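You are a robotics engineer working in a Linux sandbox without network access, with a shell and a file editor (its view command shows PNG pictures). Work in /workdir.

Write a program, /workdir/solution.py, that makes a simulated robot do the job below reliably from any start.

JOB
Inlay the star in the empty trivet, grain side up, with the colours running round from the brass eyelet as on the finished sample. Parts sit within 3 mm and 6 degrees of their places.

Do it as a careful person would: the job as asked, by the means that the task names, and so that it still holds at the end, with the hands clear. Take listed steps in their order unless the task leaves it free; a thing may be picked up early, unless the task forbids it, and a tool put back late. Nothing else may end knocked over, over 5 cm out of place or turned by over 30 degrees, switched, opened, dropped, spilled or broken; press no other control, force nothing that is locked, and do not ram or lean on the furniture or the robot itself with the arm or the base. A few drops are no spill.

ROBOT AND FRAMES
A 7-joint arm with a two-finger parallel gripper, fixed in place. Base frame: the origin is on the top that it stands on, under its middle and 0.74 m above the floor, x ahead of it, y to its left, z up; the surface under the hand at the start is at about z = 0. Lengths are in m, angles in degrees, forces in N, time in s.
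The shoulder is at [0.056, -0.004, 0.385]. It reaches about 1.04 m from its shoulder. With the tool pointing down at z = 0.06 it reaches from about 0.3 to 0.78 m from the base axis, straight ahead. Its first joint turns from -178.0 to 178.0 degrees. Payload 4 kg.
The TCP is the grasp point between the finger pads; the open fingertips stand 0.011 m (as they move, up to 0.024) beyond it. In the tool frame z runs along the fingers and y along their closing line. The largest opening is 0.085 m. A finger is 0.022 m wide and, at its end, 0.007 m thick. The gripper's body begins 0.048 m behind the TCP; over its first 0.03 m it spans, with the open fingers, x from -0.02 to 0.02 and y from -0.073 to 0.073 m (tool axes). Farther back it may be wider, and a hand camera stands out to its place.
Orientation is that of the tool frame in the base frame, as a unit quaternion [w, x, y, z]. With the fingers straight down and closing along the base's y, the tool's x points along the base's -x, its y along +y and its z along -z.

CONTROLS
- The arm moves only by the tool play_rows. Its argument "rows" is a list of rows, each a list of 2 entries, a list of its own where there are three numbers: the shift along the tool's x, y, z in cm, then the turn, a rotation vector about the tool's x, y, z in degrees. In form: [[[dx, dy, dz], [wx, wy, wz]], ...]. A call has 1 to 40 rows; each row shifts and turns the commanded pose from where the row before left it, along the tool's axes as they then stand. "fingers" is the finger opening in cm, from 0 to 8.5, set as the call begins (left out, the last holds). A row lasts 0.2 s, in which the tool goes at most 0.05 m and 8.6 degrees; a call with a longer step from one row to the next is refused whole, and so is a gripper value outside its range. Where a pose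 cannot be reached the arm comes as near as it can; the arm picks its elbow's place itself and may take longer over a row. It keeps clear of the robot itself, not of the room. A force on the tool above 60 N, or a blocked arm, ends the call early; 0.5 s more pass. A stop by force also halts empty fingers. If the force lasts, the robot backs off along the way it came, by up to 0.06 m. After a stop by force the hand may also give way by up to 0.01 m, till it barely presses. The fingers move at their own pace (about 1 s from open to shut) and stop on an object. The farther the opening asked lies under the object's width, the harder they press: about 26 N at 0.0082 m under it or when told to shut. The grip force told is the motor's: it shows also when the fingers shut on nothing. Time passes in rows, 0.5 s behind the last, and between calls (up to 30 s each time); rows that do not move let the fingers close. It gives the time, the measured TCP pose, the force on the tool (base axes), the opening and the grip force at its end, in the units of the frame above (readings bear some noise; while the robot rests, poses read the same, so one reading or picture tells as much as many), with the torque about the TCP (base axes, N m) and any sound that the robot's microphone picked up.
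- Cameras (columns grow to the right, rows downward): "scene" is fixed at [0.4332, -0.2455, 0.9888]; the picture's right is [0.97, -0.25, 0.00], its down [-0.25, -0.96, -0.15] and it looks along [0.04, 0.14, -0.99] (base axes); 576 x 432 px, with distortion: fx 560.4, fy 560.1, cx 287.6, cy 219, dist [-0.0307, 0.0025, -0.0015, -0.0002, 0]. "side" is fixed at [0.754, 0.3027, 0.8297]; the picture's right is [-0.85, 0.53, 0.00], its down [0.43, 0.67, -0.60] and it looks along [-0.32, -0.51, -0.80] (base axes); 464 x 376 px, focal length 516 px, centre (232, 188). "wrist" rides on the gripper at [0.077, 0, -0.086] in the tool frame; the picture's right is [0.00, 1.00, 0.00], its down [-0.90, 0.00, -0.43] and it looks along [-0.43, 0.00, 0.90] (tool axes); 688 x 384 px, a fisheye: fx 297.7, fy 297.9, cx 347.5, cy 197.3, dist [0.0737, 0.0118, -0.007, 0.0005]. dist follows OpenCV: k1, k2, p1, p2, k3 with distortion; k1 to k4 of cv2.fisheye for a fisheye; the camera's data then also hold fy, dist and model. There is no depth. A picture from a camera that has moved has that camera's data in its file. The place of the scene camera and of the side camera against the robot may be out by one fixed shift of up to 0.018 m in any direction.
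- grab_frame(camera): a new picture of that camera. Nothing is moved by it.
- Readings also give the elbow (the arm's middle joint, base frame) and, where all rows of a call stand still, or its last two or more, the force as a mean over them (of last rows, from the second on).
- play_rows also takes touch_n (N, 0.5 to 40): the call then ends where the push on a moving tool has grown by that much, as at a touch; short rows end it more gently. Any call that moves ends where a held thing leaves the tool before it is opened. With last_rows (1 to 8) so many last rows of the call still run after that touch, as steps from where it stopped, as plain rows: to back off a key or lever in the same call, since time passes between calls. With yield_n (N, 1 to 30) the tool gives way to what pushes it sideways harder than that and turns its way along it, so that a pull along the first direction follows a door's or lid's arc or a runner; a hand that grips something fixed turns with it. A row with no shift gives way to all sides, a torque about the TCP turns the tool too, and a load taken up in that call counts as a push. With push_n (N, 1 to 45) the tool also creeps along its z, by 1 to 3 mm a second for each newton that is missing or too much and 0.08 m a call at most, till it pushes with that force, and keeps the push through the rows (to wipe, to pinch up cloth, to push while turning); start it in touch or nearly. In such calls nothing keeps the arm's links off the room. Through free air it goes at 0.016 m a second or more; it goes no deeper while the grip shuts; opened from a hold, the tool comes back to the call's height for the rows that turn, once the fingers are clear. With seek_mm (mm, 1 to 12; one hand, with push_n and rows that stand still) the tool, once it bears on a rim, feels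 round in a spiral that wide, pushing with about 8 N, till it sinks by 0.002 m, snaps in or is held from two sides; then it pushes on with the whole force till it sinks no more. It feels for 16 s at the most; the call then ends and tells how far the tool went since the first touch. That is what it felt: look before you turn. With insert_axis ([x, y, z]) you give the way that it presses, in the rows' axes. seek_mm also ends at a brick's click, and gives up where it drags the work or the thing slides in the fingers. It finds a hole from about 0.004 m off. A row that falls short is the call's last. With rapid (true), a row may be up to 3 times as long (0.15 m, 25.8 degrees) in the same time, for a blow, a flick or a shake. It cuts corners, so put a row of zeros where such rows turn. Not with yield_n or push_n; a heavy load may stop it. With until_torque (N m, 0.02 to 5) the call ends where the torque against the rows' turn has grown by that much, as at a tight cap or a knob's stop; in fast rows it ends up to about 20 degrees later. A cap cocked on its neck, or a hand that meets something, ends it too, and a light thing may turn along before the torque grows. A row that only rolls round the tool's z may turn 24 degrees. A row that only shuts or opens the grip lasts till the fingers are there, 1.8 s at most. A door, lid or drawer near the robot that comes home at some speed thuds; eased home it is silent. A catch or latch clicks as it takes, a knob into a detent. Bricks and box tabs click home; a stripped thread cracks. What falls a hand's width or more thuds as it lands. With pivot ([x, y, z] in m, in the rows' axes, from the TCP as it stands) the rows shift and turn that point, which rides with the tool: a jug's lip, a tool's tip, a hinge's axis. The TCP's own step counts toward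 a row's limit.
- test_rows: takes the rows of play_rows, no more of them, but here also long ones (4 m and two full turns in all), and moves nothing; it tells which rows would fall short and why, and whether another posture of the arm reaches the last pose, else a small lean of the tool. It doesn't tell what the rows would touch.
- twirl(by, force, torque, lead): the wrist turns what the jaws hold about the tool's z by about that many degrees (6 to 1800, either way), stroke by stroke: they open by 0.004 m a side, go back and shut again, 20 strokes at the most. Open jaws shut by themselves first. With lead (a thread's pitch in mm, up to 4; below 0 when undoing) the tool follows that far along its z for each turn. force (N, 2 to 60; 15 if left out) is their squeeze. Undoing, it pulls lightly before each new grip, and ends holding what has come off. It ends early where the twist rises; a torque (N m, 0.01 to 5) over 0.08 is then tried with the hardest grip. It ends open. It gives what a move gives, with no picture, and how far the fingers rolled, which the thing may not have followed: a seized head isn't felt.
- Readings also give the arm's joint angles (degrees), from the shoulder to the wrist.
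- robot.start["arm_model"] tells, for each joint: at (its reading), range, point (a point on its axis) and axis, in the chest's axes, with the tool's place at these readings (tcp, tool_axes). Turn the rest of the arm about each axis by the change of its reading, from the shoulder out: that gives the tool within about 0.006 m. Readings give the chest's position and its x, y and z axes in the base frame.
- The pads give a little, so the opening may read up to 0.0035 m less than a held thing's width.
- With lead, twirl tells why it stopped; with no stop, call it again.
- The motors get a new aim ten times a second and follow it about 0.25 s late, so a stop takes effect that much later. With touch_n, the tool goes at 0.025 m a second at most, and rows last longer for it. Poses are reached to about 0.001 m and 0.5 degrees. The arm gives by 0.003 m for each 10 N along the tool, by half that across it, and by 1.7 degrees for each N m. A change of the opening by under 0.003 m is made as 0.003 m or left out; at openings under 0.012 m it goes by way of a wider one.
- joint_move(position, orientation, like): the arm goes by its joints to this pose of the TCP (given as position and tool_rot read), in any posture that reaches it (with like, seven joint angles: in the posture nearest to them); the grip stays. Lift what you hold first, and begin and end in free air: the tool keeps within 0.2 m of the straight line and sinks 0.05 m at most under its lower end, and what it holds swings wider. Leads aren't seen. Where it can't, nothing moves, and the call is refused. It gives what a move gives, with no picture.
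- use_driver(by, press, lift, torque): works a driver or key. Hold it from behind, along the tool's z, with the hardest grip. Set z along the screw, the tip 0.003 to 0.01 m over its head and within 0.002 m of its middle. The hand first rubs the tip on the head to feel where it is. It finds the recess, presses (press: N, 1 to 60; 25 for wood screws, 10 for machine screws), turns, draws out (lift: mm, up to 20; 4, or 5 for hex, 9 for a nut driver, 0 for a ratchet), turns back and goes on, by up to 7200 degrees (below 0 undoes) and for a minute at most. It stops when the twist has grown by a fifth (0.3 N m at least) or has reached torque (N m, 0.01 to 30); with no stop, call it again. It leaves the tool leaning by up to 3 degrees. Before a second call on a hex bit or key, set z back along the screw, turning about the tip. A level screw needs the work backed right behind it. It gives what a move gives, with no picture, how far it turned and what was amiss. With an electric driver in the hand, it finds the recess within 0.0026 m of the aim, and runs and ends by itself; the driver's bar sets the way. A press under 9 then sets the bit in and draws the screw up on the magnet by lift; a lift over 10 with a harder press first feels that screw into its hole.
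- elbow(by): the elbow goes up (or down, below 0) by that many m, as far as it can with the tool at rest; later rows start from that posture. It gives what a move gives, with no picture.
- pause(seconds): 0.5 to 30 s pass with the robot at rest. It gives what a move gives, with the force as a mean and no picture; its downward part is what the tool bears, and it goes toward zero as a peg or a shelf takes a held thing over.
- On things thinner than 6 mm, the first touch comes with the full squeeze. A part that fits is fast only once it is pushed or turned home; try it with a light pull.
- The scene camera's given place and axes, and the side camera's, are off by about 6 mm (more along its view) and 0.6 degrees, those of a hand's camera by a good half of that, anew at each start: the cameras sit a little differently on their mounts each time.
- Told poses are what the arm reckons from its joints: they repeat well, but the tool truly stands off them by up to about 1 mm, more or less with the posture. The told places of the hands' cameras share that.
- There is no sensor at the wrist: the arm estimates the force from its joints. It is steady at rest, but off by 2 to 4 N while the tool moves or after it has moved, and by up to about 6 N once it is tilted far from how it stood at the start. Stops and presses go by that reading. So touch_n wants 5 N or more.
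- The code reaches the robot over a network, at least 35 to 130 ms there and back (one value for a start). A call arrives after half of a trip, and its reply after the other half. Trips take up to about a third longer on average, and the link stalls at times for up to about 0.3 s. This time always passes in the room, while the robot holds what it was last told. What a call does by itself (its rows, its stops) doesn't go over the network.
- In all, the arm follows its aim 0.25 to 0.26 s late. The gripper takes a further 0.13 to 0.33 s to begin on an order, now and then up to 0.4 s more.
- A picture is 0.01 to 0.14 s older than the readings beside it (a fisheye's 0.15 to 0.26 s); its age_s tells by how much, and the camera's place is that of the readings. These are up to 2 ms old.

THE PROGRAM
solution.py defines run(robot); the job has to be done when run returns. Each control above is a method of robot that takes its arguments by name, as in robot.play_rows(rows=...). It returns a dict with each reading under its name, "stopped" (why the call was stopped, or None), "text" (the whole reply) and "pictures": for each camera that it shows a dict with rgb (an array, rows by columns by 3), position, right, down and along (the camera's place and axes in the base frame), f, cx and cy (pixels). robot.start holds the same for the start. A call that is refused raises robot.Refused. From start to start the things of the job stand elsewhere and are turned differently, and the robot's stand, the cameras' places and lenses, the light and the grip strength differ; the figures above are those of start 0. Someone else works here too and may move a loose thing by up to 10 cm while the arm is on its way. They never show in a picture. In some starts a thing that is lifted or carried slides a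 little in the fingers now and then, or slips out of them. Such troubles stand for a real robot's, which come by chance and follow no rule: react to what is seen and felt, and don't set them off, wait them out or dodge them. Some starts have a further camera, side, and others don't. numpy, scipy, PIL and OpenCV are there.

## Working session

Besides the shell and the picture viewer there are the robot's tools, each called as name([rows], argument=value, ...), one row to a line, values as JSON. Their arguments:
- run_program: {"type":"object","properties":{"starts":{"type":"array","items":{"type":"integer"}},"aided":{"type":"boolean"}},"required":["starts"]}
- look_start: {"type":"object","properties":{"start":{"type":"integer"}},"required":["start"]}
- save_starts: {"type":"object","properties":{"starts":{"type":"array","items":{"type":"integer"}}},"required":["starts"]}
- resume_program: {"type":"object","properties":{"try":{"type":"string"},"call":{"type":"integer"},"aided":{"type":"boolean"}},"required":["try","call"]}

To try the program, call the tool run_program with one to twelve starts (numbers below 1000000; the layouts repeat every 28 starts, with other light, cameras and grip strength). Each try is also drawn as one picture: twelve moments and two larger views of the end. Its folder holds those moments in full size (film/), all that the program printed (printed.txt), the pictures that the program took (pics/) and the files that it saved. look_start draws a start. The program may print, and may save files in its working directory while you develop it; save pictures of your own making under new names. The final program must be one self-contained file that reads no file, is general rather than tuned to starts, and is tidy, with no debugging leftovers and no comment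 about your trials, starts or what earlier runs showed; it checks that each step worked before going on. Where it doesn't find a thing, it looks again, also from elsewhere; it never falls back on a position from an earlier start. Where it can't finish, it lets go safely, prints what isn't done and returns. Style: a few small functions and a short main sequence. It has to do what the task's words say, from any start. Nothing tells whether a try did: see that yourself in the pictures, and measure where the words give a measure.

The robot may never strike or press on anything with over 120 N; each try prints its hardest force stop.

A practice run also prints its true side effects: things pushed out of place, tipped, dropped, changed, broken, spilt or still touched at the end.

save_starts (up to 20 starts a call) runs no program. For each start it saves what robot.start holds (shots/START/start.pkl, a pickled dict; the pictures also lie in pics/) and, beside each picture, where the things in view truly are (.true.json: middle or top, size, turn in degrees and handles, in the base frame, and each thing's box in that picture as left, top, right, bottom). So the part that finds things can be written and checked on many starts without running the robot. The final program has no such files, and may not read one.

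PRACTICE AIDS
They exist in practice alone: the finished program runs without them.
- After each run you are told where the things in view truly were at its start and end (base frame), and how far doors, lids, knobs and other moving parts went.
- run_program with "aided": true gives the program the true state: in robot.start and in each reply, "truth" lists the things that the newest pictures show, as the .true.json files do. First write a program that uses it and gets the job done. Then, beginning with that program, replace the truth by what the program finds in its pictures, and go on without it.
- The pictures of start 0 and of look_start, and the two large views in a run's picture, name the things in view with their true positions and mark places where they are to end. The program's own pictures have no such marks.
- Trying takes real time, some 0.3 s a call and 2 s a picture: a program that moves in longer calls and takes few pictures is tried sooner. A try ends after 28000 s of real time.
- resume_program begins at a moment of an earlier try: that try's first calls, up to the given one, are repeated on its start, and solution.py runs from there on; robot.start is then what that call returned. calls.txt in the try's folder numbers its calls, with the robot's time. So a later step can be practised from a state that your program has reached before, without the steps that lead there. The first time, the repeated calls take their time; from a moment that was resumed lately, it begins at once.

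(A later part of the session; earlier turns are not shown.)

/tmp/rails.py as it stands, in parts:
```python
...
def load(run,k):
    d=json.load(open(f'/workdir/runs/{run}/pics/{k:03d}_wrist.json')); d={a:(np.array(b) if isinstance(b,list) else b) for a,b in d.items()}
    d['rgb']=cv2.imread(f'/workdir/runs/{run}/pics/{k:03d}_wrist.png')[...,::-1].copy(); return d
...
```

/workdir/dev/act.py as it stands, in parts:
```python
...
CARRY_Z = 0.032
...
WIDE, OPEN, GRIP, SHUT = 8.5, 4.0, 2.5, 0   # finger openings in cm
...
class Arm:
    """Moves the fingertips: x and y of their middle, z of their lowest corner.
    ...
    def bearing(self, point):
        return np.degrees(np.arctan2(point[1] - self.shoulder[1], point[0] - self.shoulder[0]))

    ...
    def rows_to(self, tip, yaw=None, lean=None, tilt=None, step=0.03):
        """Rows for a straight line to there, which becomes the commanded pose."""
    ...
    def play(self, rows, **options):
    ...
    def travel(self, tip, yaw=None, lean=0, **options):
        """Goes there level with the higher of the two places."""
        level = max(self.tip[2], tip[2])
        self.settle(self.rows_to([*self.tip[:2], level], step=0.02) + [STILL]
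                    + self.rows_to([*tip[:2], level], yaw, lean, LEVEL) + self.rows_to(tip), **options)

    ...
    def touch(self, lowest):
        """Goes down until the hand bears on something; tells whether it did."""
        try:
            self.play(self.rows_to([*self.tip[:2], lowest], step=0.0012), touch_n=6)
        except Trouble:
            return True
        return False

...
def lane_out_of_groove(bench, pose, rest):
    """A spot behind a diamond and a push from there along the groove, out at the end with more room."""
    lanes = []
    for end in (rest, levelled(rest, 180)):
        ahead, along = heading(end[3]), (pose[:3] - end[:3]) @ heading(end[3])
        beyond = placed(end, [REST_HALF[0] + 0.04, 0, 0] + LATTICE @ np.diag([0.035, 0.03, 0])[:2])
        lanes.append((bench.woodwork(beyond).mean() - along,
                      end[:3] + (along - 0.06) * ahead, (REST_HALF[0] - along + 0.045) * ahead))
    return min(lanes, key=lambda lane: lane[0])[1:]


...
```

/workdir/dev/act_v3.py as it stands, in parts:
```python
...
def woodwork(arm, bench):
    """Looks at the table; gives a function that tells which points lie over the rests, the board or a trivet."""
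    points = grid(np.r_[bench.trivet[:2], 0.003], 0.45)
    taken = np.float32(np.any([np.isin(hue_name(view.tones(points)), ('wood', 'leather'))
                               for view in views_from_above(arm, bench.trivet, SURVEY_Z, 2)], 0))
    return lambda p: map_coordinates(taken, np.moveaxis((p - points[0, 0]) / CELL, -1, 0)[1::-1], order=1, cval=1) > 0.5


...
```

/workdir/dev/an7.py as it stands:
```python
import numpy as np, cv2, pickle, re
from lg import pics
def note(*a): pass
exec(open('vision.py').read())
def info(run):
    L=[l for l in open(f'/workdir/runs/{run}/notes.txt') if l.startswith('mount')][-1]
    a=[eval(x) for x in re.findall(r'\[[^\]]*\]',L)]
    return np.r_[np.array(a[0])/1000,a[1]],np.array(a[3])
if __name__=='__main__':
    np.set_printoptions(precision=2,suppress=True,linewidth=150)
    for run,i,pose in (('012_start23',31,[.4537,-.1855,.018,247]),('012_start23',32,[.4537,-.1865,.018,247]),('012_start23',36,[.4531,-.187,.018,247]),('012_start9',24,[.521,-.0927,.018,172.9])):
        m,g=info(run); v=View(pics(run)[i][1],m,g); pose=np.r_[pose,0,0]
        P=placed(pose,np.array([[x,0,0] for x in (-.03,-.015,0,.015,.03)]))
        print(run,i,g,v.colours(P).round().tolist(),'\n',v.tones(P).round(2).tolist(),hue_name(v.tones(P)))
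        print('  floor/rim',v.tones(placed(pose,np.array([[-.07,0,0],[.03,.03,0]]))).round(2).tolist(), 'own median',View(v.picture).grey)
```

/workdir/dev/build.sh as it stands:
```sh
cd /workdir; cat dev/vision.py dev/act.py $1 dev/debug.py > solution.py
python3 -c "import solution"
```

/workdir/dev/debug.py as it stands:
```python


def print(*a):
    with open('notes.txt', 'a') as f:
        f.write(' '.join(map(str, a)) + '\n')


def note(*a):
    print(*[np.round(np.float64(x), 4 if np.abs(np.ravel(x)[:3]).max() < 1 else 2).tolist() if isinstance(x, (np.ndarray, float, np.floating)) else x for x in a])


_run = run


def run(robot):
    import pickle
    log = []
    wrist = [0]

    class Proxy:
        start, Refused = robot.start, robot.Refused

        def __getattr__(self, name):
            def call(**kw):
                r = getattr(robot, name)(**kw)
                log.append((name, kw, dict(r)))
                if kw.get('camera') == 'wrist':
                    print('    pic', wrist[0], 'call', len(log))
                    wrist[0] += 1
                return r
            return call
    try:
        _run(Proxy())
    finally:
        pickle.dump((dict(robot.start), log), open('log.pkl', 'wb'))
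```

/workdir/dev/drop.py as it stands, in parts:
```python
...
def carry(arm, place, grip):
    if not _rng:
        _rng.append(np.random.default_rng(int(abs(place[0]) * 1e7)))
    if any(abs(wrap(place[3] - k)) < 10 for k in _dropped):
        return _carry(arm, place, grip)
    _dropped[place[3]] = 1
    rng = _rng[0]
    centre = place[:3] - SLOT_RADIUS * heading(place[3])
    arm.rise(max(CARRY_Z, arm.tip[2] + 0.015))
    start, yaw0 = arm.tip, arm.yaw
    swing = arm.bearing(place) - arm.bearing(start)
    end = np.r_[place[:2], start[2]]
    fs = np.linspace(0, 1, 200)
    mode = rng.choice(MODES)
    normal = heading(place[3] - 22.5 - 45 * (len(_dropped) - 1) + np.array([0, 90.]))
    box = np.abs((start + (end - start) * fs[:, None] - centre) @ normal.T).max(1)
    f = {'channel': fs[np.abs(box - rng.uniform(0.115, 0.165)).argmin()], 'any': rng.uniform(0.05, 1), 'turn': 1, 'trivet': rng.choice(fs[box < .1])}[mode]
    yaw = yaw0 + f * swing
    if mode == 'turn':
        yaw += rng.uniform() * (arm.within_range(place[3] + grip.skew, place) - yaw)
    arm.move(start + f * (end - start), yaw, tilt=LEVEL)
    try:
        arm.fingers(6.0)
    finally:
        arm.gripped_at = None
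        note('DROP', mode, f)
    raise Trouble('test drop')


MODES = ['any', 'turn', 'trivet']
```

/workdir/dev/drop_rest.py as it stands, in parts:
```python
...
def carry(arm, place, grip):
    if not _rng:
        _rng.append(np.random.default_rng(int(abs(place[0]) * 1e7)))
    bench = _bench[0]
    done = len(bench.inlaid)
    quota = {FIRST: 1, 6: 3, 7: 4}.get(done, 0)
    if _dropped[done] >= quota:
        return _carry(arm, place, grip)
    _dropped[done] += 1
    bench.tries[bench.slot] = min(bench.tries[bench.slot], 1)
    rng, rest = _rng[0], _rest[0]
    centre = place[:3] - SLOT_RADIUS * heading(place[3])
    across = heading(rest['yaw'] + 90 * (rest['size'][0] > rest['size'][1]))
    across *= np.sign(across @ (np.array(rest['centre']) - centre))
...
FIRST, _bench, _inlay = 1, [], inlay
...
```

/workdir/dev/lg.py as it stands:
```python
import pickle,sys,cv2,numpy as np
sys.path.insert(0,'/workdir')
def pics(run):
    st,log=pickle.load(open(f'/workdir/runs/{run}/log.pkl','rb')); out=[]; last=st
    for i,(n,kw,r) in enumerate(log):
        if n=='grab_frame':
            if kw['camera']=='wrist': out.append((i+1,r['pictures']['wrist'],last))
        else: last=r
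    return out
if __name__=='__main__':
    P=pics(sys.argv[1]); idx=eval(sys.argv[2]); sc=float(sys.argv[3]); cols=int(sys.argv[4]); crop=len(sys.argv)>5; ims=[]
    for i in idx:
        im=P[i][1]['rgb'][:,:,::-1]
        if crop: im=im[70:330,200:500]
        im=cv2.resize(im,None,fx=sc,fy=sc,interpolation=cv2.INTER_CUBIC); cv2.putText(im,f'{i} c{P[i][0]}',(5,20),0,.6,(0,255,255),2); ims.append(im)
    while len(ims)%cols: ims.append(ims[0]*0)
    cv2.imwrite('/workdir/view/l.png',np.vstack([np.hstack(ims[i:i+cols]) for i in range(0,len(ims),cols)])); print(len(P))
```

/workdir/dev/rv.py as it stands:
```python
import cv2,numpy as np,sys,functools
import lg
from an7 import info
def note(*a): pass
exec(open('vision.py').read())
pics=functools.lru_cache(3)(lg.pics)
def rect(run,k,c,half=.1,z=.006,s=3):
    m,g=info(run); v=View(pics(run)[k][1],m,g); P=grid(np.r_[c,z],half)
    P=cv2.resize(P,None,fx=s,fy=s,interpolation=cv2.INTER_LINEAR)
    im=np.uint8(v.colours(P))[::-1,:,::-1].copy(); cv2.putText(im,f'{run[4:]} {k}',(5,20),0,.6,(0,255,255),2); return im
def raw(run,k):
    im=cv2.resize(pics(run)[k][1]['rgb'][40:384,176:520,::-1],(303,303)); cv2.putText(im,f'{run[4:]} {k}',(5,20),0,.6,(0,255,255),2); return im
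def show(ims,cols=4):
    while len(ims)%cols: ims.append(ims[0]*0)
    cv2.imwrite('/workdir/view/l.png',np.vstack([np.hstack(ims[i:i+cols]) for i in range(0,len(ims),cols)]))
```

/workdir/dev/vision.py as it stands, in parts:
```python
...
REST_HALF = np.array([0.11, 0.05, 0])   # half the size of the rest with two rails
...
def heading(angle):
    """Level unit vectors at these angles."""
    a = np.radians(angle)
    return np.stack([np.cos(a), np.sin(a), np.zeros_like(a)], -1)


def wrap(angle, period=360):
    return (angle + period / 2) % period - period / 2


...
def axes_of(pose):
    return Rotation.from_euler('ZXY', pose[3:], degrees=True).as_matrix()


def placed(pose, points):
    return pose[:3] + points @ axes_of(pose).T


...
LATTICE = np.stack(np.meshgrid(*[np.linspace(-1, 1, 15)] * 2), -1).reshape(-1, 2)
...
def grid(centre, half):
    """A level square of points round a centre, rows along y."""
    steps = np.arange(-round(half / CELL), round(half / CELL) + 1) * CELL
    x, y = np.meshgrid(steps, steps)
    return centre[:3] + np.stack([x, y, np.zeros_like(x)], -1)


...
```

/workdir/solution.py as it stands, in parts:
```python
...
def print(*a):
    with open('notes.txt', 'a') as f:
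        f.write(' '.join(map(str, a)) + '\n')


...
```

View /workdir/view/l.png

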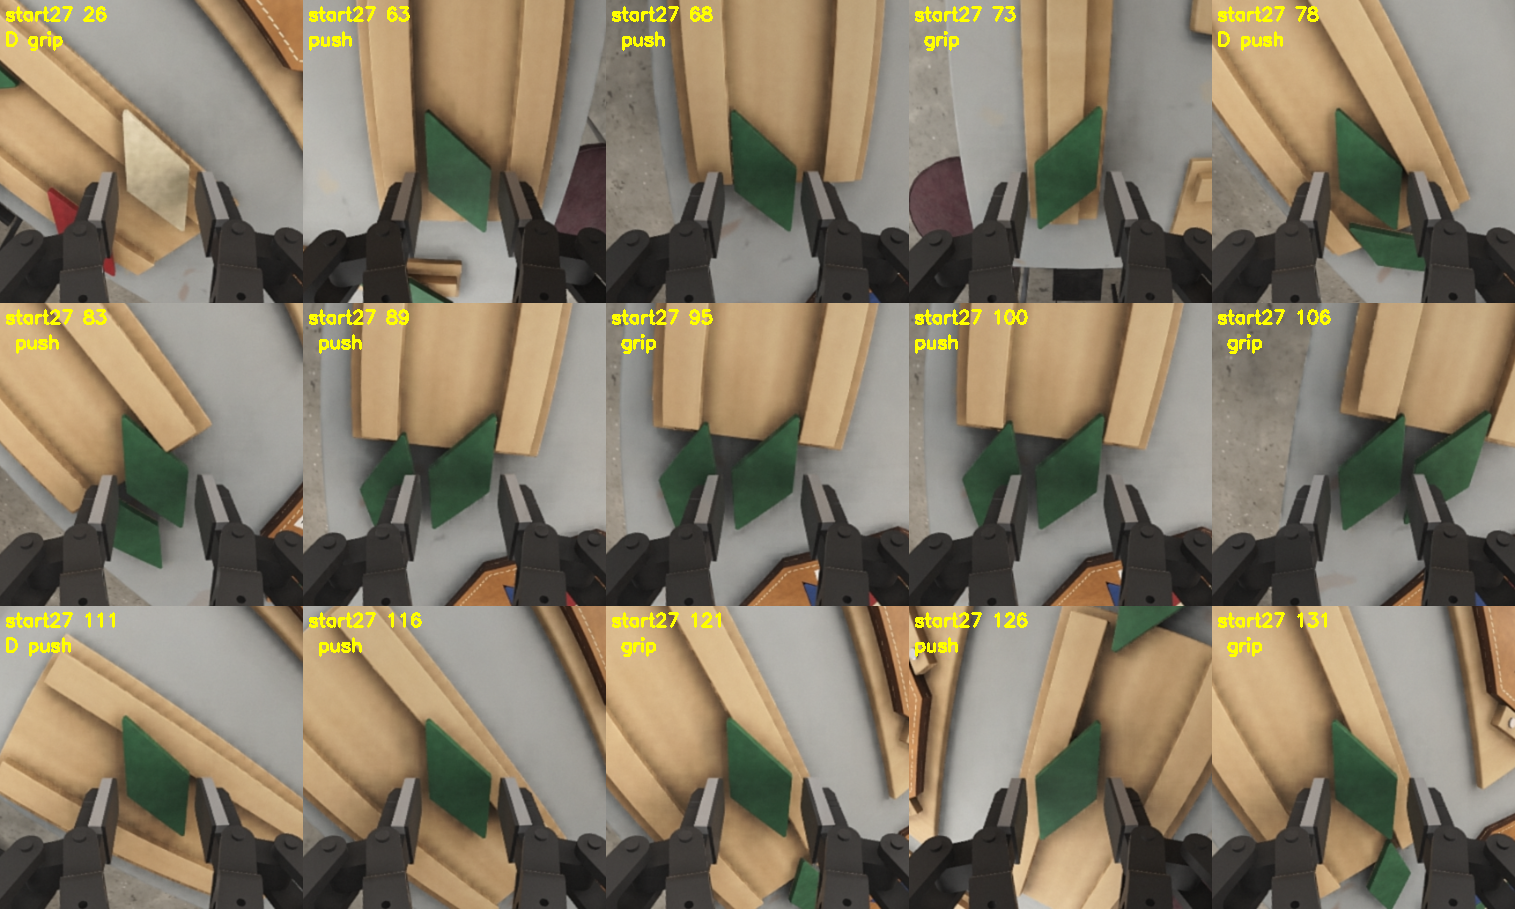

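```bash
cd /workdir && python3 - <<'EOF'
p='dev/act.py'
s=open(p).read()
def rep(a,b):
    global s
    assert s.count(a)==1,(s.count(a),a)
    s=s.replace(a,b)
rep('''        ahead, along = heading(end[3]), (pose[:3] - end[:3]) @ heading(end[3])
        beyond = placed(end, [REST_HALF[0] + 0.04, 0, 0] + LATTICE @ np.diag([0.035, 0.03, 0])[:2])
        lanes.append((bench.woodwork(beyond).mean() - along,
                      end[:3] + (along - 0.06) * ahead, (REST_HALF[0] - along + 0.045) * ahead))
''','''        along, across, _ = (pose[:3] - end[:3]) @ axes_of(end)
        start, stop = (placed(end, np.array([x, np.clip(across, -0.011, 0.011), 0]))
                       for x in (along - 0.06, REST_HALF[0] + 0.003))
        beyond = stop + 0.04 * heading(end[3]) + 0.03 * np.c_[LATTICE, np.zeros(len(LATTICE))]
        lanes.append((bench.woodwork(beyond).mean() - along, start, stop - start))
''')
rep('''        beyond = stop + 0.04 * heading(end[3]) + 0.03 * np.c_[LATTICE, np.zeros(len(LATTICE))]
''','''        beyond = grid(stop + 0.045 * heading(end[3]), 0.025)
''')
open(p,'w').write(s)
p='dev/drop_rest.py'
s=open(p).read()
rep("{FIRST: 1, 6: 3, 7: 4}","{7: 7}")
open(p,'w').write(s)
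EOF
cat > dev/gs.sh <<'EOF'
for r in /workdir/runs/$1_*; do echo == $r; grep -E "DROP|SLIDE|  rest|MISSED|Trouble|  top" $r/notes.txt | grep -v "test drop\|could not be gripped" | sed -E 's/ gap .*//; s/  +/ /g; s/SLIDE push at .* by .*/PUSH/; s/SLIDE drag at .*/DRAG/; s/Trouble: stopped.*left the tool.*/SLIP/; s/\.[0-9]{2}([], ]|$)/\1/g; s/held up/up/; s/([0-9]\.[0-9]{3})[0-9]/\1/g' | cut -c1-70 | tr '\n' '|' | sed 's/|DROP/\nDROP/g' | tail -n +2; echo; done
EOF
sh dev/build.sh dev/drop_rest.py
```

```text
(no output)
```

run_program(starts=[17,3,8], aided=true)

```text
start 17: the program ran to its end; ended at 1846 s after 729 calls; force stops 0; side effects: none; picture: runs/023_start17/film.png
truly, at the start (base frame, m): leather diamond middle [0.615, 0.338, 0.016], turned 63.0 degrees; leather diamond middle [0.386, 0.501, 0.016], turned 159.0 degrees; leather diamond middle [0.629, 0.528, 0.016], turned 63.0 degrees; leather diamond middle [0.484, 0.57, 0.016], turned 159.0 degrees; leather diamond middle [0.384, 0.567, 0.016], turned 159.0 degrees; leather diamond middle [0.622, 0.433, 0.016], turned 63.0 degrees; leather diamond middle [0.486, 0.504, 0.016], turned 159.0 degrees; leather diamond middle [0.608, 0.244, 0.016], turned 63.0 degrees; leather trivet middle [0.435, 0.33, 0.013], turned 90.0 degrees; finished sample middle [0.167, 0.473, 0.005], turned 99.0 degrees; cap nut middle [0.303, 0.022, 0.01], turned 0.0 degrees; leather washer middle [0.239, 0.022, 0.004], turned -90.0 degrees; short inlay rest middle [0.435, 0.535, 0.007], turned 92.0 degrees
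truly, at the end (base frame, m): leather diamond middle [0.477, 0.313, 0.015], turned 157.0 degrees; leather diamond middle [0.453, 0.289, 0.015], turned -67.0 degrees; leather diamond middle [0.453, 0.373, 0.015], turned -113.0 degrees; leather diamond middle [0.477, 0.348, 0.015], turned -157.0 degrees; leather diamond middle [0.393, 0.349, 0.015], turned 157.0 degrees; leather diamond middle [0.418, 0.373, 0.015], turned 112.0 degrees; leather diamond middle [0.418, 0.289, 0.015], turned -112.0 degrees; leather diamond middle [0.393, 0.313, 0.015], turned 22.0 degrees; leather trivet middle [0.435, 0.331, 0.013], turned 90.0 degrees; short inlay rest middle [0.429, 0.56, 0.007], turned 85.0 degrees; long inlay rest middle [0.632, 0.386, 0.007], turned 82.0 degrees; finished sample middle [0.149, 0.474, 0.005], turned 104.0 degrees; cap nut middle [0.303, 0.022, 0.01], turned 0.0 degrees

start 3: the program ran to its end; ended at 1637 s after 662 calls; force stops 0; side effects: none; picture: runs/023_start3/film.png
truly, at the start (base frame, m): leather diamond middle [0.586, -0.213, 0.016], turned 28.0 degrees; leather diamond middle [0.51, 0.031, 0.016], turned 112.0 degrees; leather diamond middle [0.706, -0.066, 0.016], turned 28.0 degrees; leather diamond middle [0.628, 0.007, 0.016], turned 112.0 degrees; leather diamond middle [0.557, 0.078, 0.016], turned 112.0 degrees; leather diamond middle [0.646, -0.14, 0.016], turned 28.0 degrees; leather diamond middle [0.581, -0.04, 0.016], turned 112.0 degrees; leather diamond middle [0.526, -0.286, 0.016], turned 28.0 degrees; leather trivet middle [0.435, -0.109, 0.013], turned 45.0 degrees; leaflet middle [0.112, -0.48, 0.133], turned -135.0 degrees; cap nut middle [0.124, -0.234, 0.01], turned -45.0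 degrees; leather washer middle [0.079, -0.279, 0.004], turned -135.0 degrees; leather washer middle [0.079, -0.189, 0.004], turned -135.0 degrees; long inlay rest middle [0.616, -0.176, 0.007], turned 51.0 degrees; leather washer middle [0.033, -0.325, 0.004], turned -135.0 degrees; leather washer middle [0.033, -0.234, 0.004], turned -135.0 degrees
truly, at the end (base frame, m): leather diamond middle [0.452, -0.151, 0.015], turned -67.0 degrees; leather diamond middle [0.417, -0.149, 0.015], turned -112.0 degrees; leather diamond middle [0.477, -0.091, 0.015], turned 23.0 degrees; leather diamond middle [0.476, -0.126, 0.015], turned -23.0 degrees; leather diamond middle [0.417, -0.067, 0.015], turned -68.0 degrees; leather diamond middle [0.451, -0.067, 0.015], turned 67.0 degrees; leather diamond middle [0.392, -0.127, 0.015], turned -157.0 degrees; leather diamond middle [0.392, -0.091, 0.015], turned -22.0 degrees; leather trivet middle [0.434, -0.109, 0.013], turned 45.0 degrees; short inlay rest middle [0.534, 0.039, 0.007], turned 44.0 degrees; long inlay rest middle [0.618, -0.177, 0.007], turned 51.0 degrees; finished sample middle [0.314, 0.163, 0.005], turned 58.0 degrees; cap nut middle [0.124, -0.234, 0.01], turned -45.0 degrees; leather washer middle [0.079, -0.189, 0.004], turned -135.0 degrees

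start 8: the program ran to its end; ended at 1942 s after 781 calls; force stops 0; side effects: none; picture: runs/023_start8/film.png
truly, at the start (base frame, m): leather diamond middle [0.48, -0.234, 0.016], turned 19.0 degrees; leather diamond middle [0.45, 0.04, 0.016], turned 113.0 degrees; leather diamond middle [0.623, -0.109, 0.016], turned 19.0 degrees; leather diamond middle [0.568, 0.016, 0.016], turned 113.0 degrees; leather diamond middle [0.497, 0.087, 0.016], turned 113.0 degrees; leather diamond middle [0.551, -0.171, 0.016], turned 19.0 degrees; leather diamond middle [0.521, -0.03, 0.016], turned 113.0 degrees; leather diamond middle [0.408, -0.296, 0.016], turned 19.0 degrees; short inlay rest middle [0.509, 0.028, 0.007], turned 45.0 degrees; long inlay rest middle [0.515, -0.202, 0.007], turned 41.0 degrees; leather trivet middle [0.364, -0.11, 0.013], turned 45.0 degrees
truly, at the end (base frame, m): leather diamond middle [0.381, -0.153, 0.015], turned 112.0 degrees; leather diamond middle [0.347, -0.152, 0.015], turned -113.0 degrees; leather diamond middle [0.406, -0.093, 0.015], turned 22.0 degrees; leather diamond middle [0.406, -0.128, 0.015], turned -23.0 degrees; leather diamond middle [0.346, -0.068, 0.015], turned 112.0 degrees; leather diamond middle [0.381, -0.068, 0.015], turned 67.0 degrees; leather diamond middle [0.323, -0.128, 0.015], turned -158.0 degrees; leather diamond middle [0.322, -0.093, 0.015], turned -23.0 degrees; leather trivet middle [0.364, -0.11, 0.013], turned 45.0 degrees; long inlay rest middle [0.516, -0.203, 0.007], turned 41.0 degrees; short inlay rest middle [0.501, 0.06, 0.007], turned 40.0 degrees; finished sample middle [0.26, 0.185, 0.005], turned 57.0 degrees; cap nut middle [0.053, -0.234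, 0.01], turned -45.0 degrees
```

```bash
cd /workdir && sh dev/gs.sh 023
```

```text
== /workdir/runs/023_start17
DROP rest -0.002 -0.010 13| rest [437, 536] 2.0 0.848 0.504 7| rest [437, 537] 2.0 0.845 0.434 9| PUSH| DRAG| top 0.006 tilt [2, -1] up 0.639
DROP rest -0.039 -0.015 -79.5| top 0.019 tilt [2, -0] up 0.309
DROP rest 0.031 0.002 0.770| rest [439, 536] 2.0 0.829 33 3| PUSH| rest [436, 532] 4.0 0.922 123 13| PUSH| top 0.006 tilt [-1, -0.2] up 0.2
DROP rest 0.065 -0.002 1| rest [436, 532] 4.0 0.843 67 2| PUSH| rest [436, 536.4] 2.0 0.916 127 12.1| PUSH| top 0.006 tilt [1, 0] up 0.209
DROP rest -0.037 0.006 -4| rest [436, 536] 2.0 0.867 36 5| PUSH| rest [426, 552] 0.0 0.861 118 5| PUSH| top 0.006 tilt [1, 0] up 0.155
DROP rest -0.033 0.015 -9| rest [426, 552.8] 0.0 0.842 32 10| PUSH| rest [439.1, 550] 178.0 0.873 116.5 9| PUSH| top 0.006 tilt [-1, 0] up -0.182
DROP rest -0.004 -0.009 52| rest [439, 549.8] 178.0 0.829 1 7| PUSH| rest [430, 556] 176.0 0.813 97 5| PUSH| top 0.009 tilt [1, -4] up 0.3|
== /workdir/runs/023_start3
DROP rest -0.032 -0.003 7| rest [570, 17] 134.0 0.882 32 1.2| rest [570, 19] 134.0 0.888 33 2| PUSH| rest [570, 33.7] 132.0 0.930 115.1 8| PUSH| top 0.006 tilt [-1, -0] up -0.193
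DROP rest -0.036 -0.019 6| rest [570, 33] 132.0 0.899 35 13| PUSH| rest [558, 44.0] 130.0 0.936 115 8.5| PUSH| top 0.006 tilt [-1, -0.7] up -0.368
DROP rest -0.039 0.014 67| top 0.019 tilt [3, -0.7] up -0.102
DROP rest -0.036 -0.013 10| rest [558, 45] 130.0 0.895 38 10| PUSH| top 0.010 tilt [2, 4.1] up 0.414
DROP rest -0.053 0.010 83| top 0.019 tilt [3, -1] up 0.096
DROP rest 0.020 0.001 12| rest [540, 41] 130.0 0.855 20 2| PUSH| rest [532, 39] 134.0 0.807 110 7.0| PUSH|Trouble: something lies behind the diamond| rest [534, 40] 134.0 0.805 111 8.4| PUSH|Trouble: something lies behind the diamond| rest [534, 39] 134.0 0.810 111.7 9.1| PUSH|Trouble: something lies behind the diamond| top 0.011 tilt [-1, 5] up 0.151
DROP rest -0.034 0.000 21| top 0.019 tilt [-3, 0] up -0.407|
== /workdir/runs/023_start8
DROP rest -0.018 0.020 -1|SLIP| rest [511, 31] 136.0 0.786 20 8| rest [509, 31] 136.0 0.770 22 9| PUSH| top 0.000 tilt [-0.919, -0.441] up 7.4| MISSED| top 0.006 tilt [2, -0] up 0.111
DROP rest 0.002 -0.005 -8| rest [509, 30] 134.0 0.804 2 0.871| PUSH| rest [509, 32] 136.0 0.858 136 15| PUSH| top 0.006 tilt [-1, 0] up 0.123
DROP rest 0.029 0.014 -3| rest [511, 32] 136.0 0.769 26.1 13| PUSH| DRAG| top 0.006 tilt [0.750, 0.439] up -0.122
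DROP rest -0.002 -0.000 -4| rest [511, 32] 136.0 0.779 4 1| PUSH| rest [503.6, 52] 134.0 0.833 107 12.5| PUSH| top 0.009 tilt [-1, 3] up 0.425
DROP rest 0.077 -0.004 -72| top 0.019 tilt [-2, 0] up -0.494
DROP rest 0.017 -0.020 11.9| rest [505.3, 52] 132.0 0.779 18 12| PUSH| rest [495, 60] 132.0 0.868 113 14| PUSH| top 0.006 tilt [-1, 1] up 0.005|SLIP| rest [495, 58] 130.0 0.816 68 4| PUSH| rest [497, 60] 130.0 0.877 122 16| PUSH| top 0.009 tilt [-1.1, 3] up -0.212|
```

```bash
cd /workdir && grep -nE "pic |SLIDE|DROP" runs/023_start17/notes.txt | grep -B1 -E "SLIDE push" | grep -v "^--" | cut -c1-110 | head -20; grep -nE "pic |SLIDE|DROP" runs/023_start3/notes.txt | grep -B1 -E "SLIDE push" | grep -v "^--" | cut -c1-110 | head -14; grep -h "^mount\|^finger" runs/023_start17/notes.txt runs/023_start3/notes.txt | cut -c1-100
```

```text
303:    pic 60 call 290
306:  SLIDE push at [378.16, 526.47, 18.0] by [172.46, 6.02, 0.0]
372:    pic 80 call 386
375:  SLIDE push at [465.47, 541.12, 18.0] by [-139.52, -4.87, 0.0]
390:    pic 85 call 409
393:  SLIDE push at [374.3, 516.87, 18.0] by [-49.33, -3.45, 0.0]
421:    pic 95 call 455
424:  SLIDE push at [429.58, 530.0, 18.0] by [-105.2, -7.36, 0.0]
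436:    pic 100 call 477
439:  SLIDE push at [368.62, 545.03, 18.0] by [-45.09, -1.57, 0.0]
469:    pic 110 call 523
472:  SLIDE push at [533.33, 545.14, 18.0] by [-209.56, -7.32, 0.0]
487:    pic 115 call 546
490:  SLIDE push at [368.29, 558.5, 18.0] by [-54.67, 0.0, 0.0]
525:    pic 126 call 595
528:  SLIDE push at [399.02, 562.82, 18.0] by [140.32, 0.0, 0.0]
540:    pic 131 call 618
543:  SLIDE push at [495.24, 538.83, 18.0] by [56.46, -1.97, 0.0]
570:    pic 141 call 665
573:  SLIDE push at [497.92, 540.51, 18.0] by [-171.83, 6.0, 0.0]
303:    pic 60 call 293
306:  SLIDE push at [633.47, -49.08, 18.0] by [-143.21, 148.3, 0.0]
318:    pic 65 call 316
321:  SLIDE push at [539.69, 80.38, 18.0] by [-38.74, 43.03, 0.0]
347:    pic 75 call 362
350:  SLIDE push at [626.18, -44.74, 18.0] by [-139.82, 155.29, 0.0]
365:    pic 80 call 385
368:  SLIDE push at [529.35, 91.73, 18.0] by [-37.16, 44.29, 0.0]
412:    pic 95 call 455
415:  SLIDE push at [613.13, -36.44, 18.0] by [-135.8, 161.84, 0.0]
461:    pic 111 call 529
464:  SLIDE push at [567.22, 13.16, 18.0] by [-97.97, 116.75, 0.0]
478:    pic 116 call 552
481:  SLIDE push at [409.02, 157.44, 18.0] by [196.68, -203.67, 0.0]
mount [-2.08, 2.22, -3.17] [0.304, 0.1591, 0.0593] res [0.639, 0.8164, 0.2446, 0.2446, 0.2446, 0.244
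finger 0.017 0.0177 0.0226
mount [0.91, -0.29, -1.36] [-0.0948, 0.6738, 0.0464] res [0.3502, 0.3235, 0.1778, 0.1969, 0.2682] gr
finger 0.017 0.0177 0.0226
```

```bash
cd /workdir && sed -i 's/lanes.append((bench.woodwork(beyond).mean() - along, start, stop - start))/lanes.append((0.15 * bench.woodwork(beyond).mean() - along, start, stop - start))/' dev/act.py && cat > dev/exp_push.py <<'EOF'


def run(robot):
    arm = Arm(robot)
    arm.finger = 0.0226
    spot, shift = np.array([.53333, .54514, .018]), np.array([-.20956, -.00732, 0])
    middle, direction = arm.bearing(spot) + 180, np.degrees(np.arctan2(shift[1], shift[0]))
    arm.travel([*spot[:2], CARRY_Z], middle + wrap(direction - middle, 180), fingers=SHUT)
    print(arm.touch(0.008), arm.tip, arm.yaw)
    for i in range(10):
        arm.play(arm.rows_to(arm.tip + shift / 10, step=0.003))
        r = robot.grab_frame(camera='wrist')
        T = r['truth']['things'] if isinstance(r['truth'], dict) else r['truth']
        print(i, np.round(arm.tip, 3), np.round(arm.reading['ft_force'], 1), [(t['name'][:9], t['centre'], t['yaw'], t['tilt']) for t in T if t['name'] == 'short inlay rest' or ('diamond' in t['name'] and t['centre'][1] > .45)])


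def note(*a):
    pass
EOF
cat dev/vision.py dev/act.py dev/exp_push.py > solution.py; cat > /tmp/fix.py <<'EOF'
import pickle
st,log=pickle.load(open('/workdir/runs/023_start17/log.pkl','rb'))
print('arm_model' in log[522][2], log[522][0], list(log[522][2].keys()))
EOF
python3 /tmp/fix.py
```

```text
False grab_frame ['stopped', 'text', 'taken', 'truth', 'pictures']
```

resume_program(try="023_start17", call=522, aided=true)

```text
start 17: the program ran to its end; ended at 1271 s after 22 calls; force stops 0; side effects: star diamond4 is still touched; picture: runs/024_start17/film.png
truly, at the start (base frame, m): leather diamond middle [0.615, 0.338, 0.016], turned 63.0 degrees; leather diamond middle [0.386, 0.501, 0.016], turned 159.0 degrees; leather diamond middle [0.629, 0.528, 0.016], turned 63.0 degrees; leather diamond middle [0.484, 0.57, 0.016], turned 159.0 degrees; leather diamond middle [0.384, 0.567, 0.016], turned 159.0 degrees; leather diamond middle [0.622, 0.433, 0.016], turned 63.0 degrees; leather diamond middle [0.486, 0.504, 0.016], turned 159.0 degrees; leather diamond middle [0.608, 0.244, 0.016], turned 63.0 degrees; leather trivet middle [0.435, 0.33, 0.013], turned 90.0 degrees; finished sample middle [0.167, 0.473, 0.005], turned 99.0 degrees; cap nut middle [0.303, 0.022, 0.01], turned 0.0 degrees; leather washer middle [0.239, 0.022, 0.004], turned -90.0 degrees; short inlay rest middle [0.435, 0.535, 0.007], turned 92.0 degrees
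truly, at the end (base frame, m): leather diamond middle [0.477, 0.313, 0.015], turned 157.0 degrees; leather diamond middle [0.453, 0.289, 0.015], turned -67.0 degrees; leather diamond middle [0.453, 0.372, 0.015], turned -113.0 degrees; leather diamond middle [0.477, 0.348, 0.015], turned -157.0 degrees; leather diamond middle [0.308, 0.56, 0.007], turned -175.0 degrees; leather diamond middle [0.418, 0.373, 0.015], turned 112.0 degrees; leather diamond middle [0.418, 0.289, 0.015], turned -112.0 degrees; leather diamond middle [0.393, 0.313, 0.015], turned 22.0 degrees; short inlay rest middle [0.426, 0.552, 0.007], turned 91.0 degrees; finished sample middle [0.149, 0.474, 0.005], turned 104.0 degrees; leather trivet middle [0.436, 0.331, 0.013], turned 90.0 degrees; long inlay rest middle [0.62, 0.387, 0.007], turned 86.0 degrees
False [0.5334 0.5444 0.008 ] 182.00054712175512
0 [0.512 0.544 0.008] [-0.3 -0.6 -0.9] [('leather d', [0.47, 0.544, 0.008], -158.0, 0), ('short inl', [0.435, 0.536, 0.007], 92.0, 0)]
1 [0.491 0.543 0.008] [ 0.  -0.4  0.5] [('leather d', [0.454, 0.546, 0.008], -154.0, 0), ('short inl', [0.434, 0.538, 0.007], 93.0, 0)]
2 [0.471 0.542 0.008] [ 1.4 -0.6  0.1] [('leather d', [0.435, 0.547, 0.008], -154.0, 0), ('short inl', [0.433, 0.54, 0.007], 94.0, 0)]
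3 [0.45  0.541 0.008] [-0.3  0.   0.3] [('leather d', [0.415, 0.548, 0.008], -153.0, 0), ('short inl', [0.432, 0.542, 0.007], 94.0, 0)]
4 [0.429 0.541 0.008] [0.7 0.9 1. ] [('leather d', [0.395, 0.549, 0.008], -153.0, 0), ('short inl', [0.431, 0.544, 0.007], 94.0, 0)]
5 [0.408 0.54  0.008] [ 0.5  0.2 -0.3] [('leather d', [0.377, 0.55, 0.008], -154.0, 0), ('short inl', [0.43, 0.546, 0.007], 94.0, 0)]
6 [0.387 0.539 0.008] [ 0.2  0.  -0.1] [('leather d', [0.357, 0.552, 0.008], -155.0, 0), ('short inl', [0.429, 0.548, 0.007], 93.0, 0)]
7 [0.366 0.539 0.008] [ 0.1 -0.1  0.3] [('leather d', [0.339, 0.554, 0.008], -156.0, 0), ('short inl', [0.428, 0.55, 0.007], 92.0, 0)]
8 [0.345 0.538 0.008] [ 0.1 -0.5  0.4] [('leather d', [0.322, 0.557, 0.008], -158.0, 0), ('short inl', [0.427, 0.551, 0.007], 91.0, 0)]
9 [0.324 0.537 0.008] [ 0.1  0.2 -0.1] [('leather d', [0.308, 0.56, 0.007], -175.0, 6), ('short inl', [0.426, 0.552, 0.007], 91.0, 0)]
```

```bash
cd /workdir && python3 - <<'EOF'
p='dev/drop.py'
s=open(p).read()
s=s.replace("'turn': 1,","'turn': 1, 'start': rng.uniform(0.02, 0.3),")
s=s.replace("MODES = ['any', 'turn', 'trivet']","MODES = ['start', 'start', 'channel']")
open(p,'w').write(s)
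EOF
sh dev/build.sh dev/drop.py
```

```text
(no output)
```

run_program(starts=[6,11,21,13])

```text
start 6: the program ran to its end; ended at 1925 s after 743 calls; force stops 0; side effects: none; picture: runs/025_start6/film.png
truly, at the start (base frame, m): leather diamond middle [0.485, -0.379, 0.016], turned 15.0 degrees; leather diamond middle [0.528, -0.014, 0.016], turned 110.0 degrees; leather diamond middle [0.636, -0.263, 0.016], turned 15.0 degrees; leather diamond middle [0.644, -0.043, 0.016], turned 110.0 degrees; leather diamond middle [0.576, 0.031, 0.016], turned 110.0 degrees; leather diamond middle [0.56, -0.321, 0.016], turned 15.0 degrees; leather diamond middle [0.595, -0.088, 0.016], turned 110.0 degrees; leather diamond middle [0.41, -0.438, 0.016], turned 15.0 degrees; leaflet middle [0.112, -0.551, 0.133], turned -135.0 degrees; cap nut middle [0.124, -0.305, 0.01], turned -45.0 degrees; leather washer middle [0.079, -0.35, 0.004], turned -135.0 degrees; leather washer middle [0.079, -0.259, 0.004], turned -135.0 degrees; leather washer middle [0.033, -0.395, 0.004], turned -135.0 degrees; leather washer middle [0.033, -0.305, 0.004], turned -135.0 degrees; leather washer middle [-0.012, -0.35, 0.004], turned -135.0 degrees; leather washer middle [-0.012, -0.441, 0.004], turned -135.0 degrees
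truly, at the end (base frame, m): leather diamond middle [0.453, -0.223, 0.015], turned 112.0 degrees; leather diamond middle [0.452, -0.141, 0.015], turned -113.0 degrees; leather diamond middle [0.476, -0.164, 0.015], turned 22.0 degrees; leather diamond middle [0.478, -0.198, 0.015], turned 158.0 degrees; leather diamond middle [0.419, -0.139, 0.015], turned 112.0 degrees; leather diamond middle [0.418, -0.223, 0.015], turned -113.0 degrees; leather diamond middle [0.394, -0.197, 0.015], turned -158.0 degrees; leather diamond middle [0.395, -0.163, 0.015], turned -23.0 degrees; leather trivet middle [0.436, -0.181, 0.013], turned 45.0 degrees; long inlay rest middle [0.525, -0.353, 0.007], turned 38.0 degrees; short inlay rest middle [0.607, -0.017, 0.007], turned 52.0 degrees; finished sample middle [0.286, 0.034, 0.005], turned 34.0 degrees; cap nut middle [0.124, -0.305, 0.01], turned -45.0 degrees

start 11: the program ran to its end; ended at 2228 s after 871 calls; force stops 0; side effects: none; picture: runs/025_start11/film.png
truly, at the start (base frame, m): leather diamond middle [0.621, -0.238, 0.016], turned 19.0 degrees; leather diamond middle [0.602, 0.05, 0.016], turned 103.0 degrees; leather diamond middle [0.762, -0.111, 0.016], turned 19.0 degrees; leather diamond middle [0.714, 0.007, 0.016], turned 103.0 degrees; leather diamond middle [0.656, 0.088, 0.016], turned 103.0 degrees; leather diamond middle [0.691, -0.175, 0.016], turned 19.0 degrees; leather diamond middle [0.66, -0.031, 0.016], turned 103.0 degrees; leather diamond middle [0.55, -0.302, 0.016], turned 19.0 degrees; leaflet middle [0.183, -0.48, 0.133], turned -135.0 degrees; cap nut middle [0.195, -0.234, 0.01], turned -45.0 degrees; leather washer middle [0.149, -0.279, 0.004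], turned -135.0 degrees; leather washer middle [0.104, -0.325, 0.004], turned -135.0 degrees; leather washer middle [0.149, -0.189, 0.004], turned -135.0 degrees; leather washer middle [0.104, -0.234, 0.004], turned -135.0 degrees; leather washer middle [0.059, -0.279, 0.004], turned -135.0 degrees; leather washer middle [0.059, -0.37, 0.004], turned -135.0 degrees
truly, at the end (base frame, m): leather diamond middle [0.523, -0.149, 0.015], turned 113.0 degrees; leather diamond middle [0.524, -0.069, 0.015], turned 67.0 degrees; leather diamond middle [0.548, -0.092, 0.015], turned 22.0 degrees; leather diamond middle [0.549, -0.127, 0.015], turned -23.0 degrees; leather diamond middle [0.489, -0.067, 0.015], turned 113.0 degrees; leather diamond middle [0.489, -0.15, 0.015], turned -112.0 degrees; leather diamond middle [0.465, -0.126, 0.015], turned -157.0 degrees; leather diamond middle [0.464, -0.092, 0.015], turned -23.0 degrees; leather trivet middle [0.507, -0.109, 0.013], turned 45.0 degrees; long inlay rest middle [0.667, -0.217, 0.007], turned 45.0 degrees; short inlay rest middle [0.678, 0.046, 0.007], turned 49.0 degrees; finished sample middle [0.414, 0.159, 0.005], turned 31.0 degrees; cap nut middle [0.195, -0.234, 0.01], turned -45.0 degrees

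start 21: the program ran to its end; ended at 4103 s after 1327 calls; force stops 0; side effects: star diamond2 on the floor; picture: runs/025_start21/film.png
truly, at the start (base frame, m): leather diamond middle [0.55, -0.34, 0.016], turned 24.0 degrees; leather diamond middle [0.538, -0.019, 0.016], turned 106.0 degrees; leather diamond middle [0.681, -0.203, 0.016], turned 24.0 degrees; leather diamond middle [0.652, -0.056, 0.016], turned 106.0 degrees; leather diamond middle [0.589, 0.023, 0.016], turned 106.0 degrees; leather diamond middle [0.615, -0.272, 0.016], turned 24.0 degrees; leather diamond middle [0.6, -0.097, 0.016], turned 106.0 degrees; leather diamond middle [0.484, -0.409, 0.016], turned 24.0 degrees; short inlay rest middle [0.595, -0.037, 0.007], turned 39.0 degrees; leather trivet middle [0.435, -0.18, 0.013], turned 45.0 degrees; long inlay rest middle [0.582, -0.306, 0.007], turned 46.0 degrees
truly, at the end (base frame, m): leather diamond middle [0.453, -0.221, 0.015], turned -67.0 degrees; leather diamond middle [0.418, -0.222, 0.015], turned -112.0 degrees; leather diamond middle [0.476, -0.196, 0.015], turned -21.0 degrees; leather diamond middle [0.417, -0.138, 0.015], turned 114.0 degrees; leather diamond middle [0.452, -0.138, 0.015], turned -112.0 degrees; leather diamond middle [0.393, -0.197, 0.015], turned 23.0 degrees; leather diamond middle [0.392, -0.163, 0.015], turned -22.0 degrees; leather trivet middle [0.435, -0.179, 0.013], turned 46.0 degrees; short inlay rest middle [0.598, -0.033, 0.007], turned 41.0 degrees; long inlay rest middle [0.587, -0.309, 0.007], turned 45.0 degrees; finished sample middle [0.292, 0.075, 0.005], turned 58.0 degrees; cap nut middle [0.124, -0.305, 0.01], turned -45.0 degrees

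start 13: the program ran to its end; ended at 1916 s after 751 calls; force stops 0; side effects: none; picture: runs/025_start13/film.png
truly, at the start (base frame, m): leather diamond middle [0.53, -0.272, 0.016], turned 23.0 degrees; leather diamond middle [0.502, 0.013, 0.016], turned 116.0 degrees; leather diamond middle [0.663, -0.136, 0.016], turned 23.0 degrees; leather diamond middle [0.62, -0.003, 0.016], turned 116.0 degrees; leather diamond middle [0.545, 0.063, 0.016], turned 116.0 degrees; leather diamond middle [0.597, -0.204, 0.016], turned 23.0 degrees; leather diamond middle [0.577, -0.053, 0.016], turned 116.0 degrees; leather diamond middle [0.464, -0.34, 0.016], turned 23.0 degrees; short inlay rest middle [0.561, 0.005, 0.007], turned 49.0 degrees; leather trivet middle [0.4, -0.145, 0.013], turned 45.0 degrees; finished sample middle [0.281, 0.104, 0.005], turned 20.0 degrees; long inlay rest middle [0.563, -0.238, 0.007], turned 46.0 degrees
truly, at the end (base frame, m): leather diamond middle [0.417, -0.186, 0.015], turned 114.0 degrees; leather diamond middle [0.383, -0.186, 0.015], turned -111.0 degrees; leather diamond middle [0.442, -0.126, 0.015], turned 23.0 degrees; leather diamond middle [0.441, -0.161, 0.015], turned -22.0 degrees; leather diamond middle [0.382, -0.102, 0.015], turned 113.0 degrees; leather diamond middle [0.417, -0.102, 0.015], turned 68.0 degrees; leather diamond middle [0.358, -0.161, 0.015], turned -157.0 degrees; leather diamond middle [0.357, -0.127, 0.015], turned 158.0 degrees; leather trivet middle [0.4, -0.144, 0.013], turned 45.0 degrees; short inlay rest middle [0.563, 0.006, 0.007], turned 49.0 degrees; long inlay rest middle [0.58, -0.259, 0.007], turned 51.0 degrees; finished sample middle [0.281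, 0.104, 0.005], turned 20.0 degrees; cap nut middle [0.088, -0.269, 0.01], turned -45.0 degrees; leather washer middle [0.043, -0.224, 0.004], turned -135.0 degrees
```

```bash
cd /workdir/dev && python3 summ.py 25 25 260
```

```text
== 025_start11 ['The star is inlaid.', 'time 2228.3'] lean ['1', '2'] down [0.2, 0.4, 0.0, 0.6, -0.1, 0.4, 0.4, 0.7] looks 19
   0 | L0,9,220,75,0 | p17 PUSH [586,-228,12][-74,-62,0]
   1 | p33 miss z13 t[6,1] up3 | p38 miss z14 t[2,3] up3 | L2,3,306,96,9 | p38 PUSH [600,6,13][69,-95,0] | L1,-12,54,45,0 | p43 PUSH [671,-153,9][39,53,0] | L1,3,192,45,0 | p48 PUSH [777,-60,9][-65,-14,0]
   3 | L0,12,220,132,0 | p73 PUSH [641,-181,11][-117,-98,0] | p78 DRAG [521,-306,6][-23,-7,0]
   5 | L1,12,44,87,0 | p101 PUSH [676,-145,10][78,75,0] | p106 DRAG [769,-42,6][-58,-42,0]
   6 | L0,12,312,174,0 | p121 PUSH [543,56,11][130,-145,0] | p126 DRAG [667,-45,6][29,-34,0]
   4 | p146 PUSH [659,58,18][88,-91,0]
   7 | p151 PUSH [676,35,18][-92,88,0]
   4 | p156 PUSH [727,15,18][35,-33,0]
   7 | p161 miss z6 t[-2,1] up2
   7 | p175 DRAG [576,134,6][-35,-56,0]
== 025_start13 ['The star is inlaid.', 'time 1916.2'] lean [] down [-0.1, 0.5, 0.5, 0.2, 0.6, 0.8, 0.2, 0.4] looks 19
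   0 | L0,12,228,75,0 | p19 PUSH [489,-255,11][-64,-71,0]
   1 | L0,9,136,171,0 | p35 PUSH [587,-113,9][-138,133,0] | p40 DRAG [419,28,6][3,27,0]
   2 | p57 DRAG [482,-19,6][-69,58,0]
   3 | L1,3,32,45,0 | p72 PUSH [463,-283,10][56,35,0] | L1,-9,224,210,11 | p77 PUSH [590,-162,11][-166,-160,0] | L1,-12,226,195,8 | p82 PUSH [580,-185,10][-150,-155,0] | p87 DRAG [447,-356,6][-6,26,0]
   4 | p102 DRAG [534,-79,6][57,-39,0]
   7 | p143 PUSH [562,-9,18][-91,82,0] | p148 DRAG [460,81,6][-21,1,0]
== 025_start21 ['Not done: no diamond is inlaid in these ', 'time 4103.3'] lean [] down [0.1, 0.2, 0.4, 0.6, 0.5, -0.0, 1.0] looks 17
   0 | p17 DRAG [462,-350,6][-31,-24,0]
   1 | L0,12,308,96,0 | p32 PUSH [530,-64,11][72,-92,0] | p37 !r9: SLIP | p42 DRAG [421,-176,25][-22,4,0]
   2 | p59 DRAG [521,-51,6][-71,60,0] | p65 !r3: SLIP | L1,6,294,45,0 | p70 PUSH [441,32,12][27,-60,0] | L0,-9,132,105,0 | p75 PUSH [554,-103,11][-84,94,0]
   3 | L1,18,56,171,0 | p90 PUSH [485,-361,11][107,159,0]
   4 | L0,15,136,183,0 | p105 PUSH [615,-164,9][-147,142,0]
   5 | L0,12,230,93,0 | p116 PUSH [756,-190,10][-73,-87,0] | p125 !a loose green diamond was not found | p134 !a loose green diamond was not found | p143 !a loose green diamond was not found | p152 !a loose green diamond was not found | p161 !a loose green diamon
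   6 | L1,15,50,159,0 | p295 PUSH [547,-294,11][116,138,0] | p300 DRAG [680,-130,6][-50,-48,0] | p305 !r10: SLIP | p310 !r2: SLIP | p315 !r2: SLIP | p320 !r2: SLIP | p325 miss z23 t[1,-6] up1
== 025_start6 ['The star is inlaid.', 'time 1924.5'] lean [] down [0.3, 0.5, 0.6, -0.3, 0.5, 2.0, 0.2, 0.3] looks 19
   1 | L0,12,134,180,0 | p27 PUSH [607,-153,13][-140,145,0]
   2 | L0,15,42,171,0 | p42 PUSH [481,-336,11][143,128,0] | p47 DRAG [618,-183,6][15,-3,0]
   3 | L1,6,210,111,0 | p62 PUSH [529,-303,10][-114,-66,0] | p62 !r37: the force on the tool changed by | p67 DRAG [421,-383,6][-23,14,0]
   5 | p82 DRAG [598,-243,6][21,47,0]
   6 | L0,15,310,180,0 | p98 PUSH [475,-8,12][129,-154,0]
   7 | L0,15,310,192,0 | p114 PUSH [472,1,12][137,-163,0]
   0 | p126 PUSH [582,-8,18][103,-86,0]
   4 | p137 PUSH [661,-54,18][36,-30,0] | p147 !r1: SLIP
```

```bash
cd /workdir/dev && grep -nE "DROP|SLIDE|^SLOT|^pick|pic (10[5-9]|11[0-9]) " ../runs/025_start21/notes.txt | sed -n '/SLOT 4 try 0/,$p' | head -32 | cut -c1-120; python3 - <<'EOF'
from rv import *
r='025_start21'
show([rect(r,102,[.62,-.2],.15,s=2),rect(r,107,[.62,-.2],.15,s=2),rect(r,113,[.62,-.2],.15,s=2),rect(r,118,[.62,-.2],.15,s=2)],4)
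import cv2,numpy as np
a=cv2.imread('/workdir/view/l.png')
b=np.hstack([raw(r,k) for k in (105,110,115,116)])
cv2.imwrite('/workdir/view/l.png',np.vstack([a,cv2.resize(b,(a.shape[1],303))]))
EOF
```

```text
436:SLOT 4 try 0 t 1180.4
437:pick blue [0.6733, -0.0427, 0.018] yaw 130.5 lean 0 skew 22.5
443:DROP channel 0.3869
453:SLOT 4 try 1 t 1228.3
454:pick blue [0.5751, -0.1132, 0.018] yaw 124.5 lean 0 skew 22.5
457:    pic 105 call 499
461:  SLIDE push at [615.45, -163.56, 9.48] by [-146.75, 141.71, 0.0]
465:    pic 106 call 506
467:    pic 107 call 508
468:    pic 108 call 510
473:SLOT 4 try 2 t 1309.9
474:pick blue [0.4389, -0.0054, 0.018] yaw 136.5 lean 0 skew 22.5
476:    pic 109 call 515
478:pick blue [0.4405, 0.005, 0.0067] yaw 90.52 lean 0 skew -22.5
479:    pic 110 call 518
481:    pic 111 call 525
485:    pic 112 call 531
490:    pic 113 call 533
497:    pic 114 call 544
509:SLOT 5 try 0 t 1385.5
510:pick green [0.6969, -0.2274, 0.018] yaw 52.5 lean 0 skew 22.5
511:    pic 115 call 547
515:    pic 116 call 554
519:  SLIDE push at [756.43, -190.06, 10.37] by [-73.28, -87.33, 0.0]
522:    pic 117 call 560
524:    pic 118 call 562
525:    pic 119 call 564
959:SLOT 6 try 0 t 3429.4
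960:pick cream [0.6136, -0.2773, 0.018] yaw 40.5 lean 0 skew 22.5
968:DROP start 0.0575
977:SLOT 6 try 1 t 3479.6
978:pick cream [0.5914, -0.2572, 0.018] yaw 46.5 lean 0 skew 22.5
```

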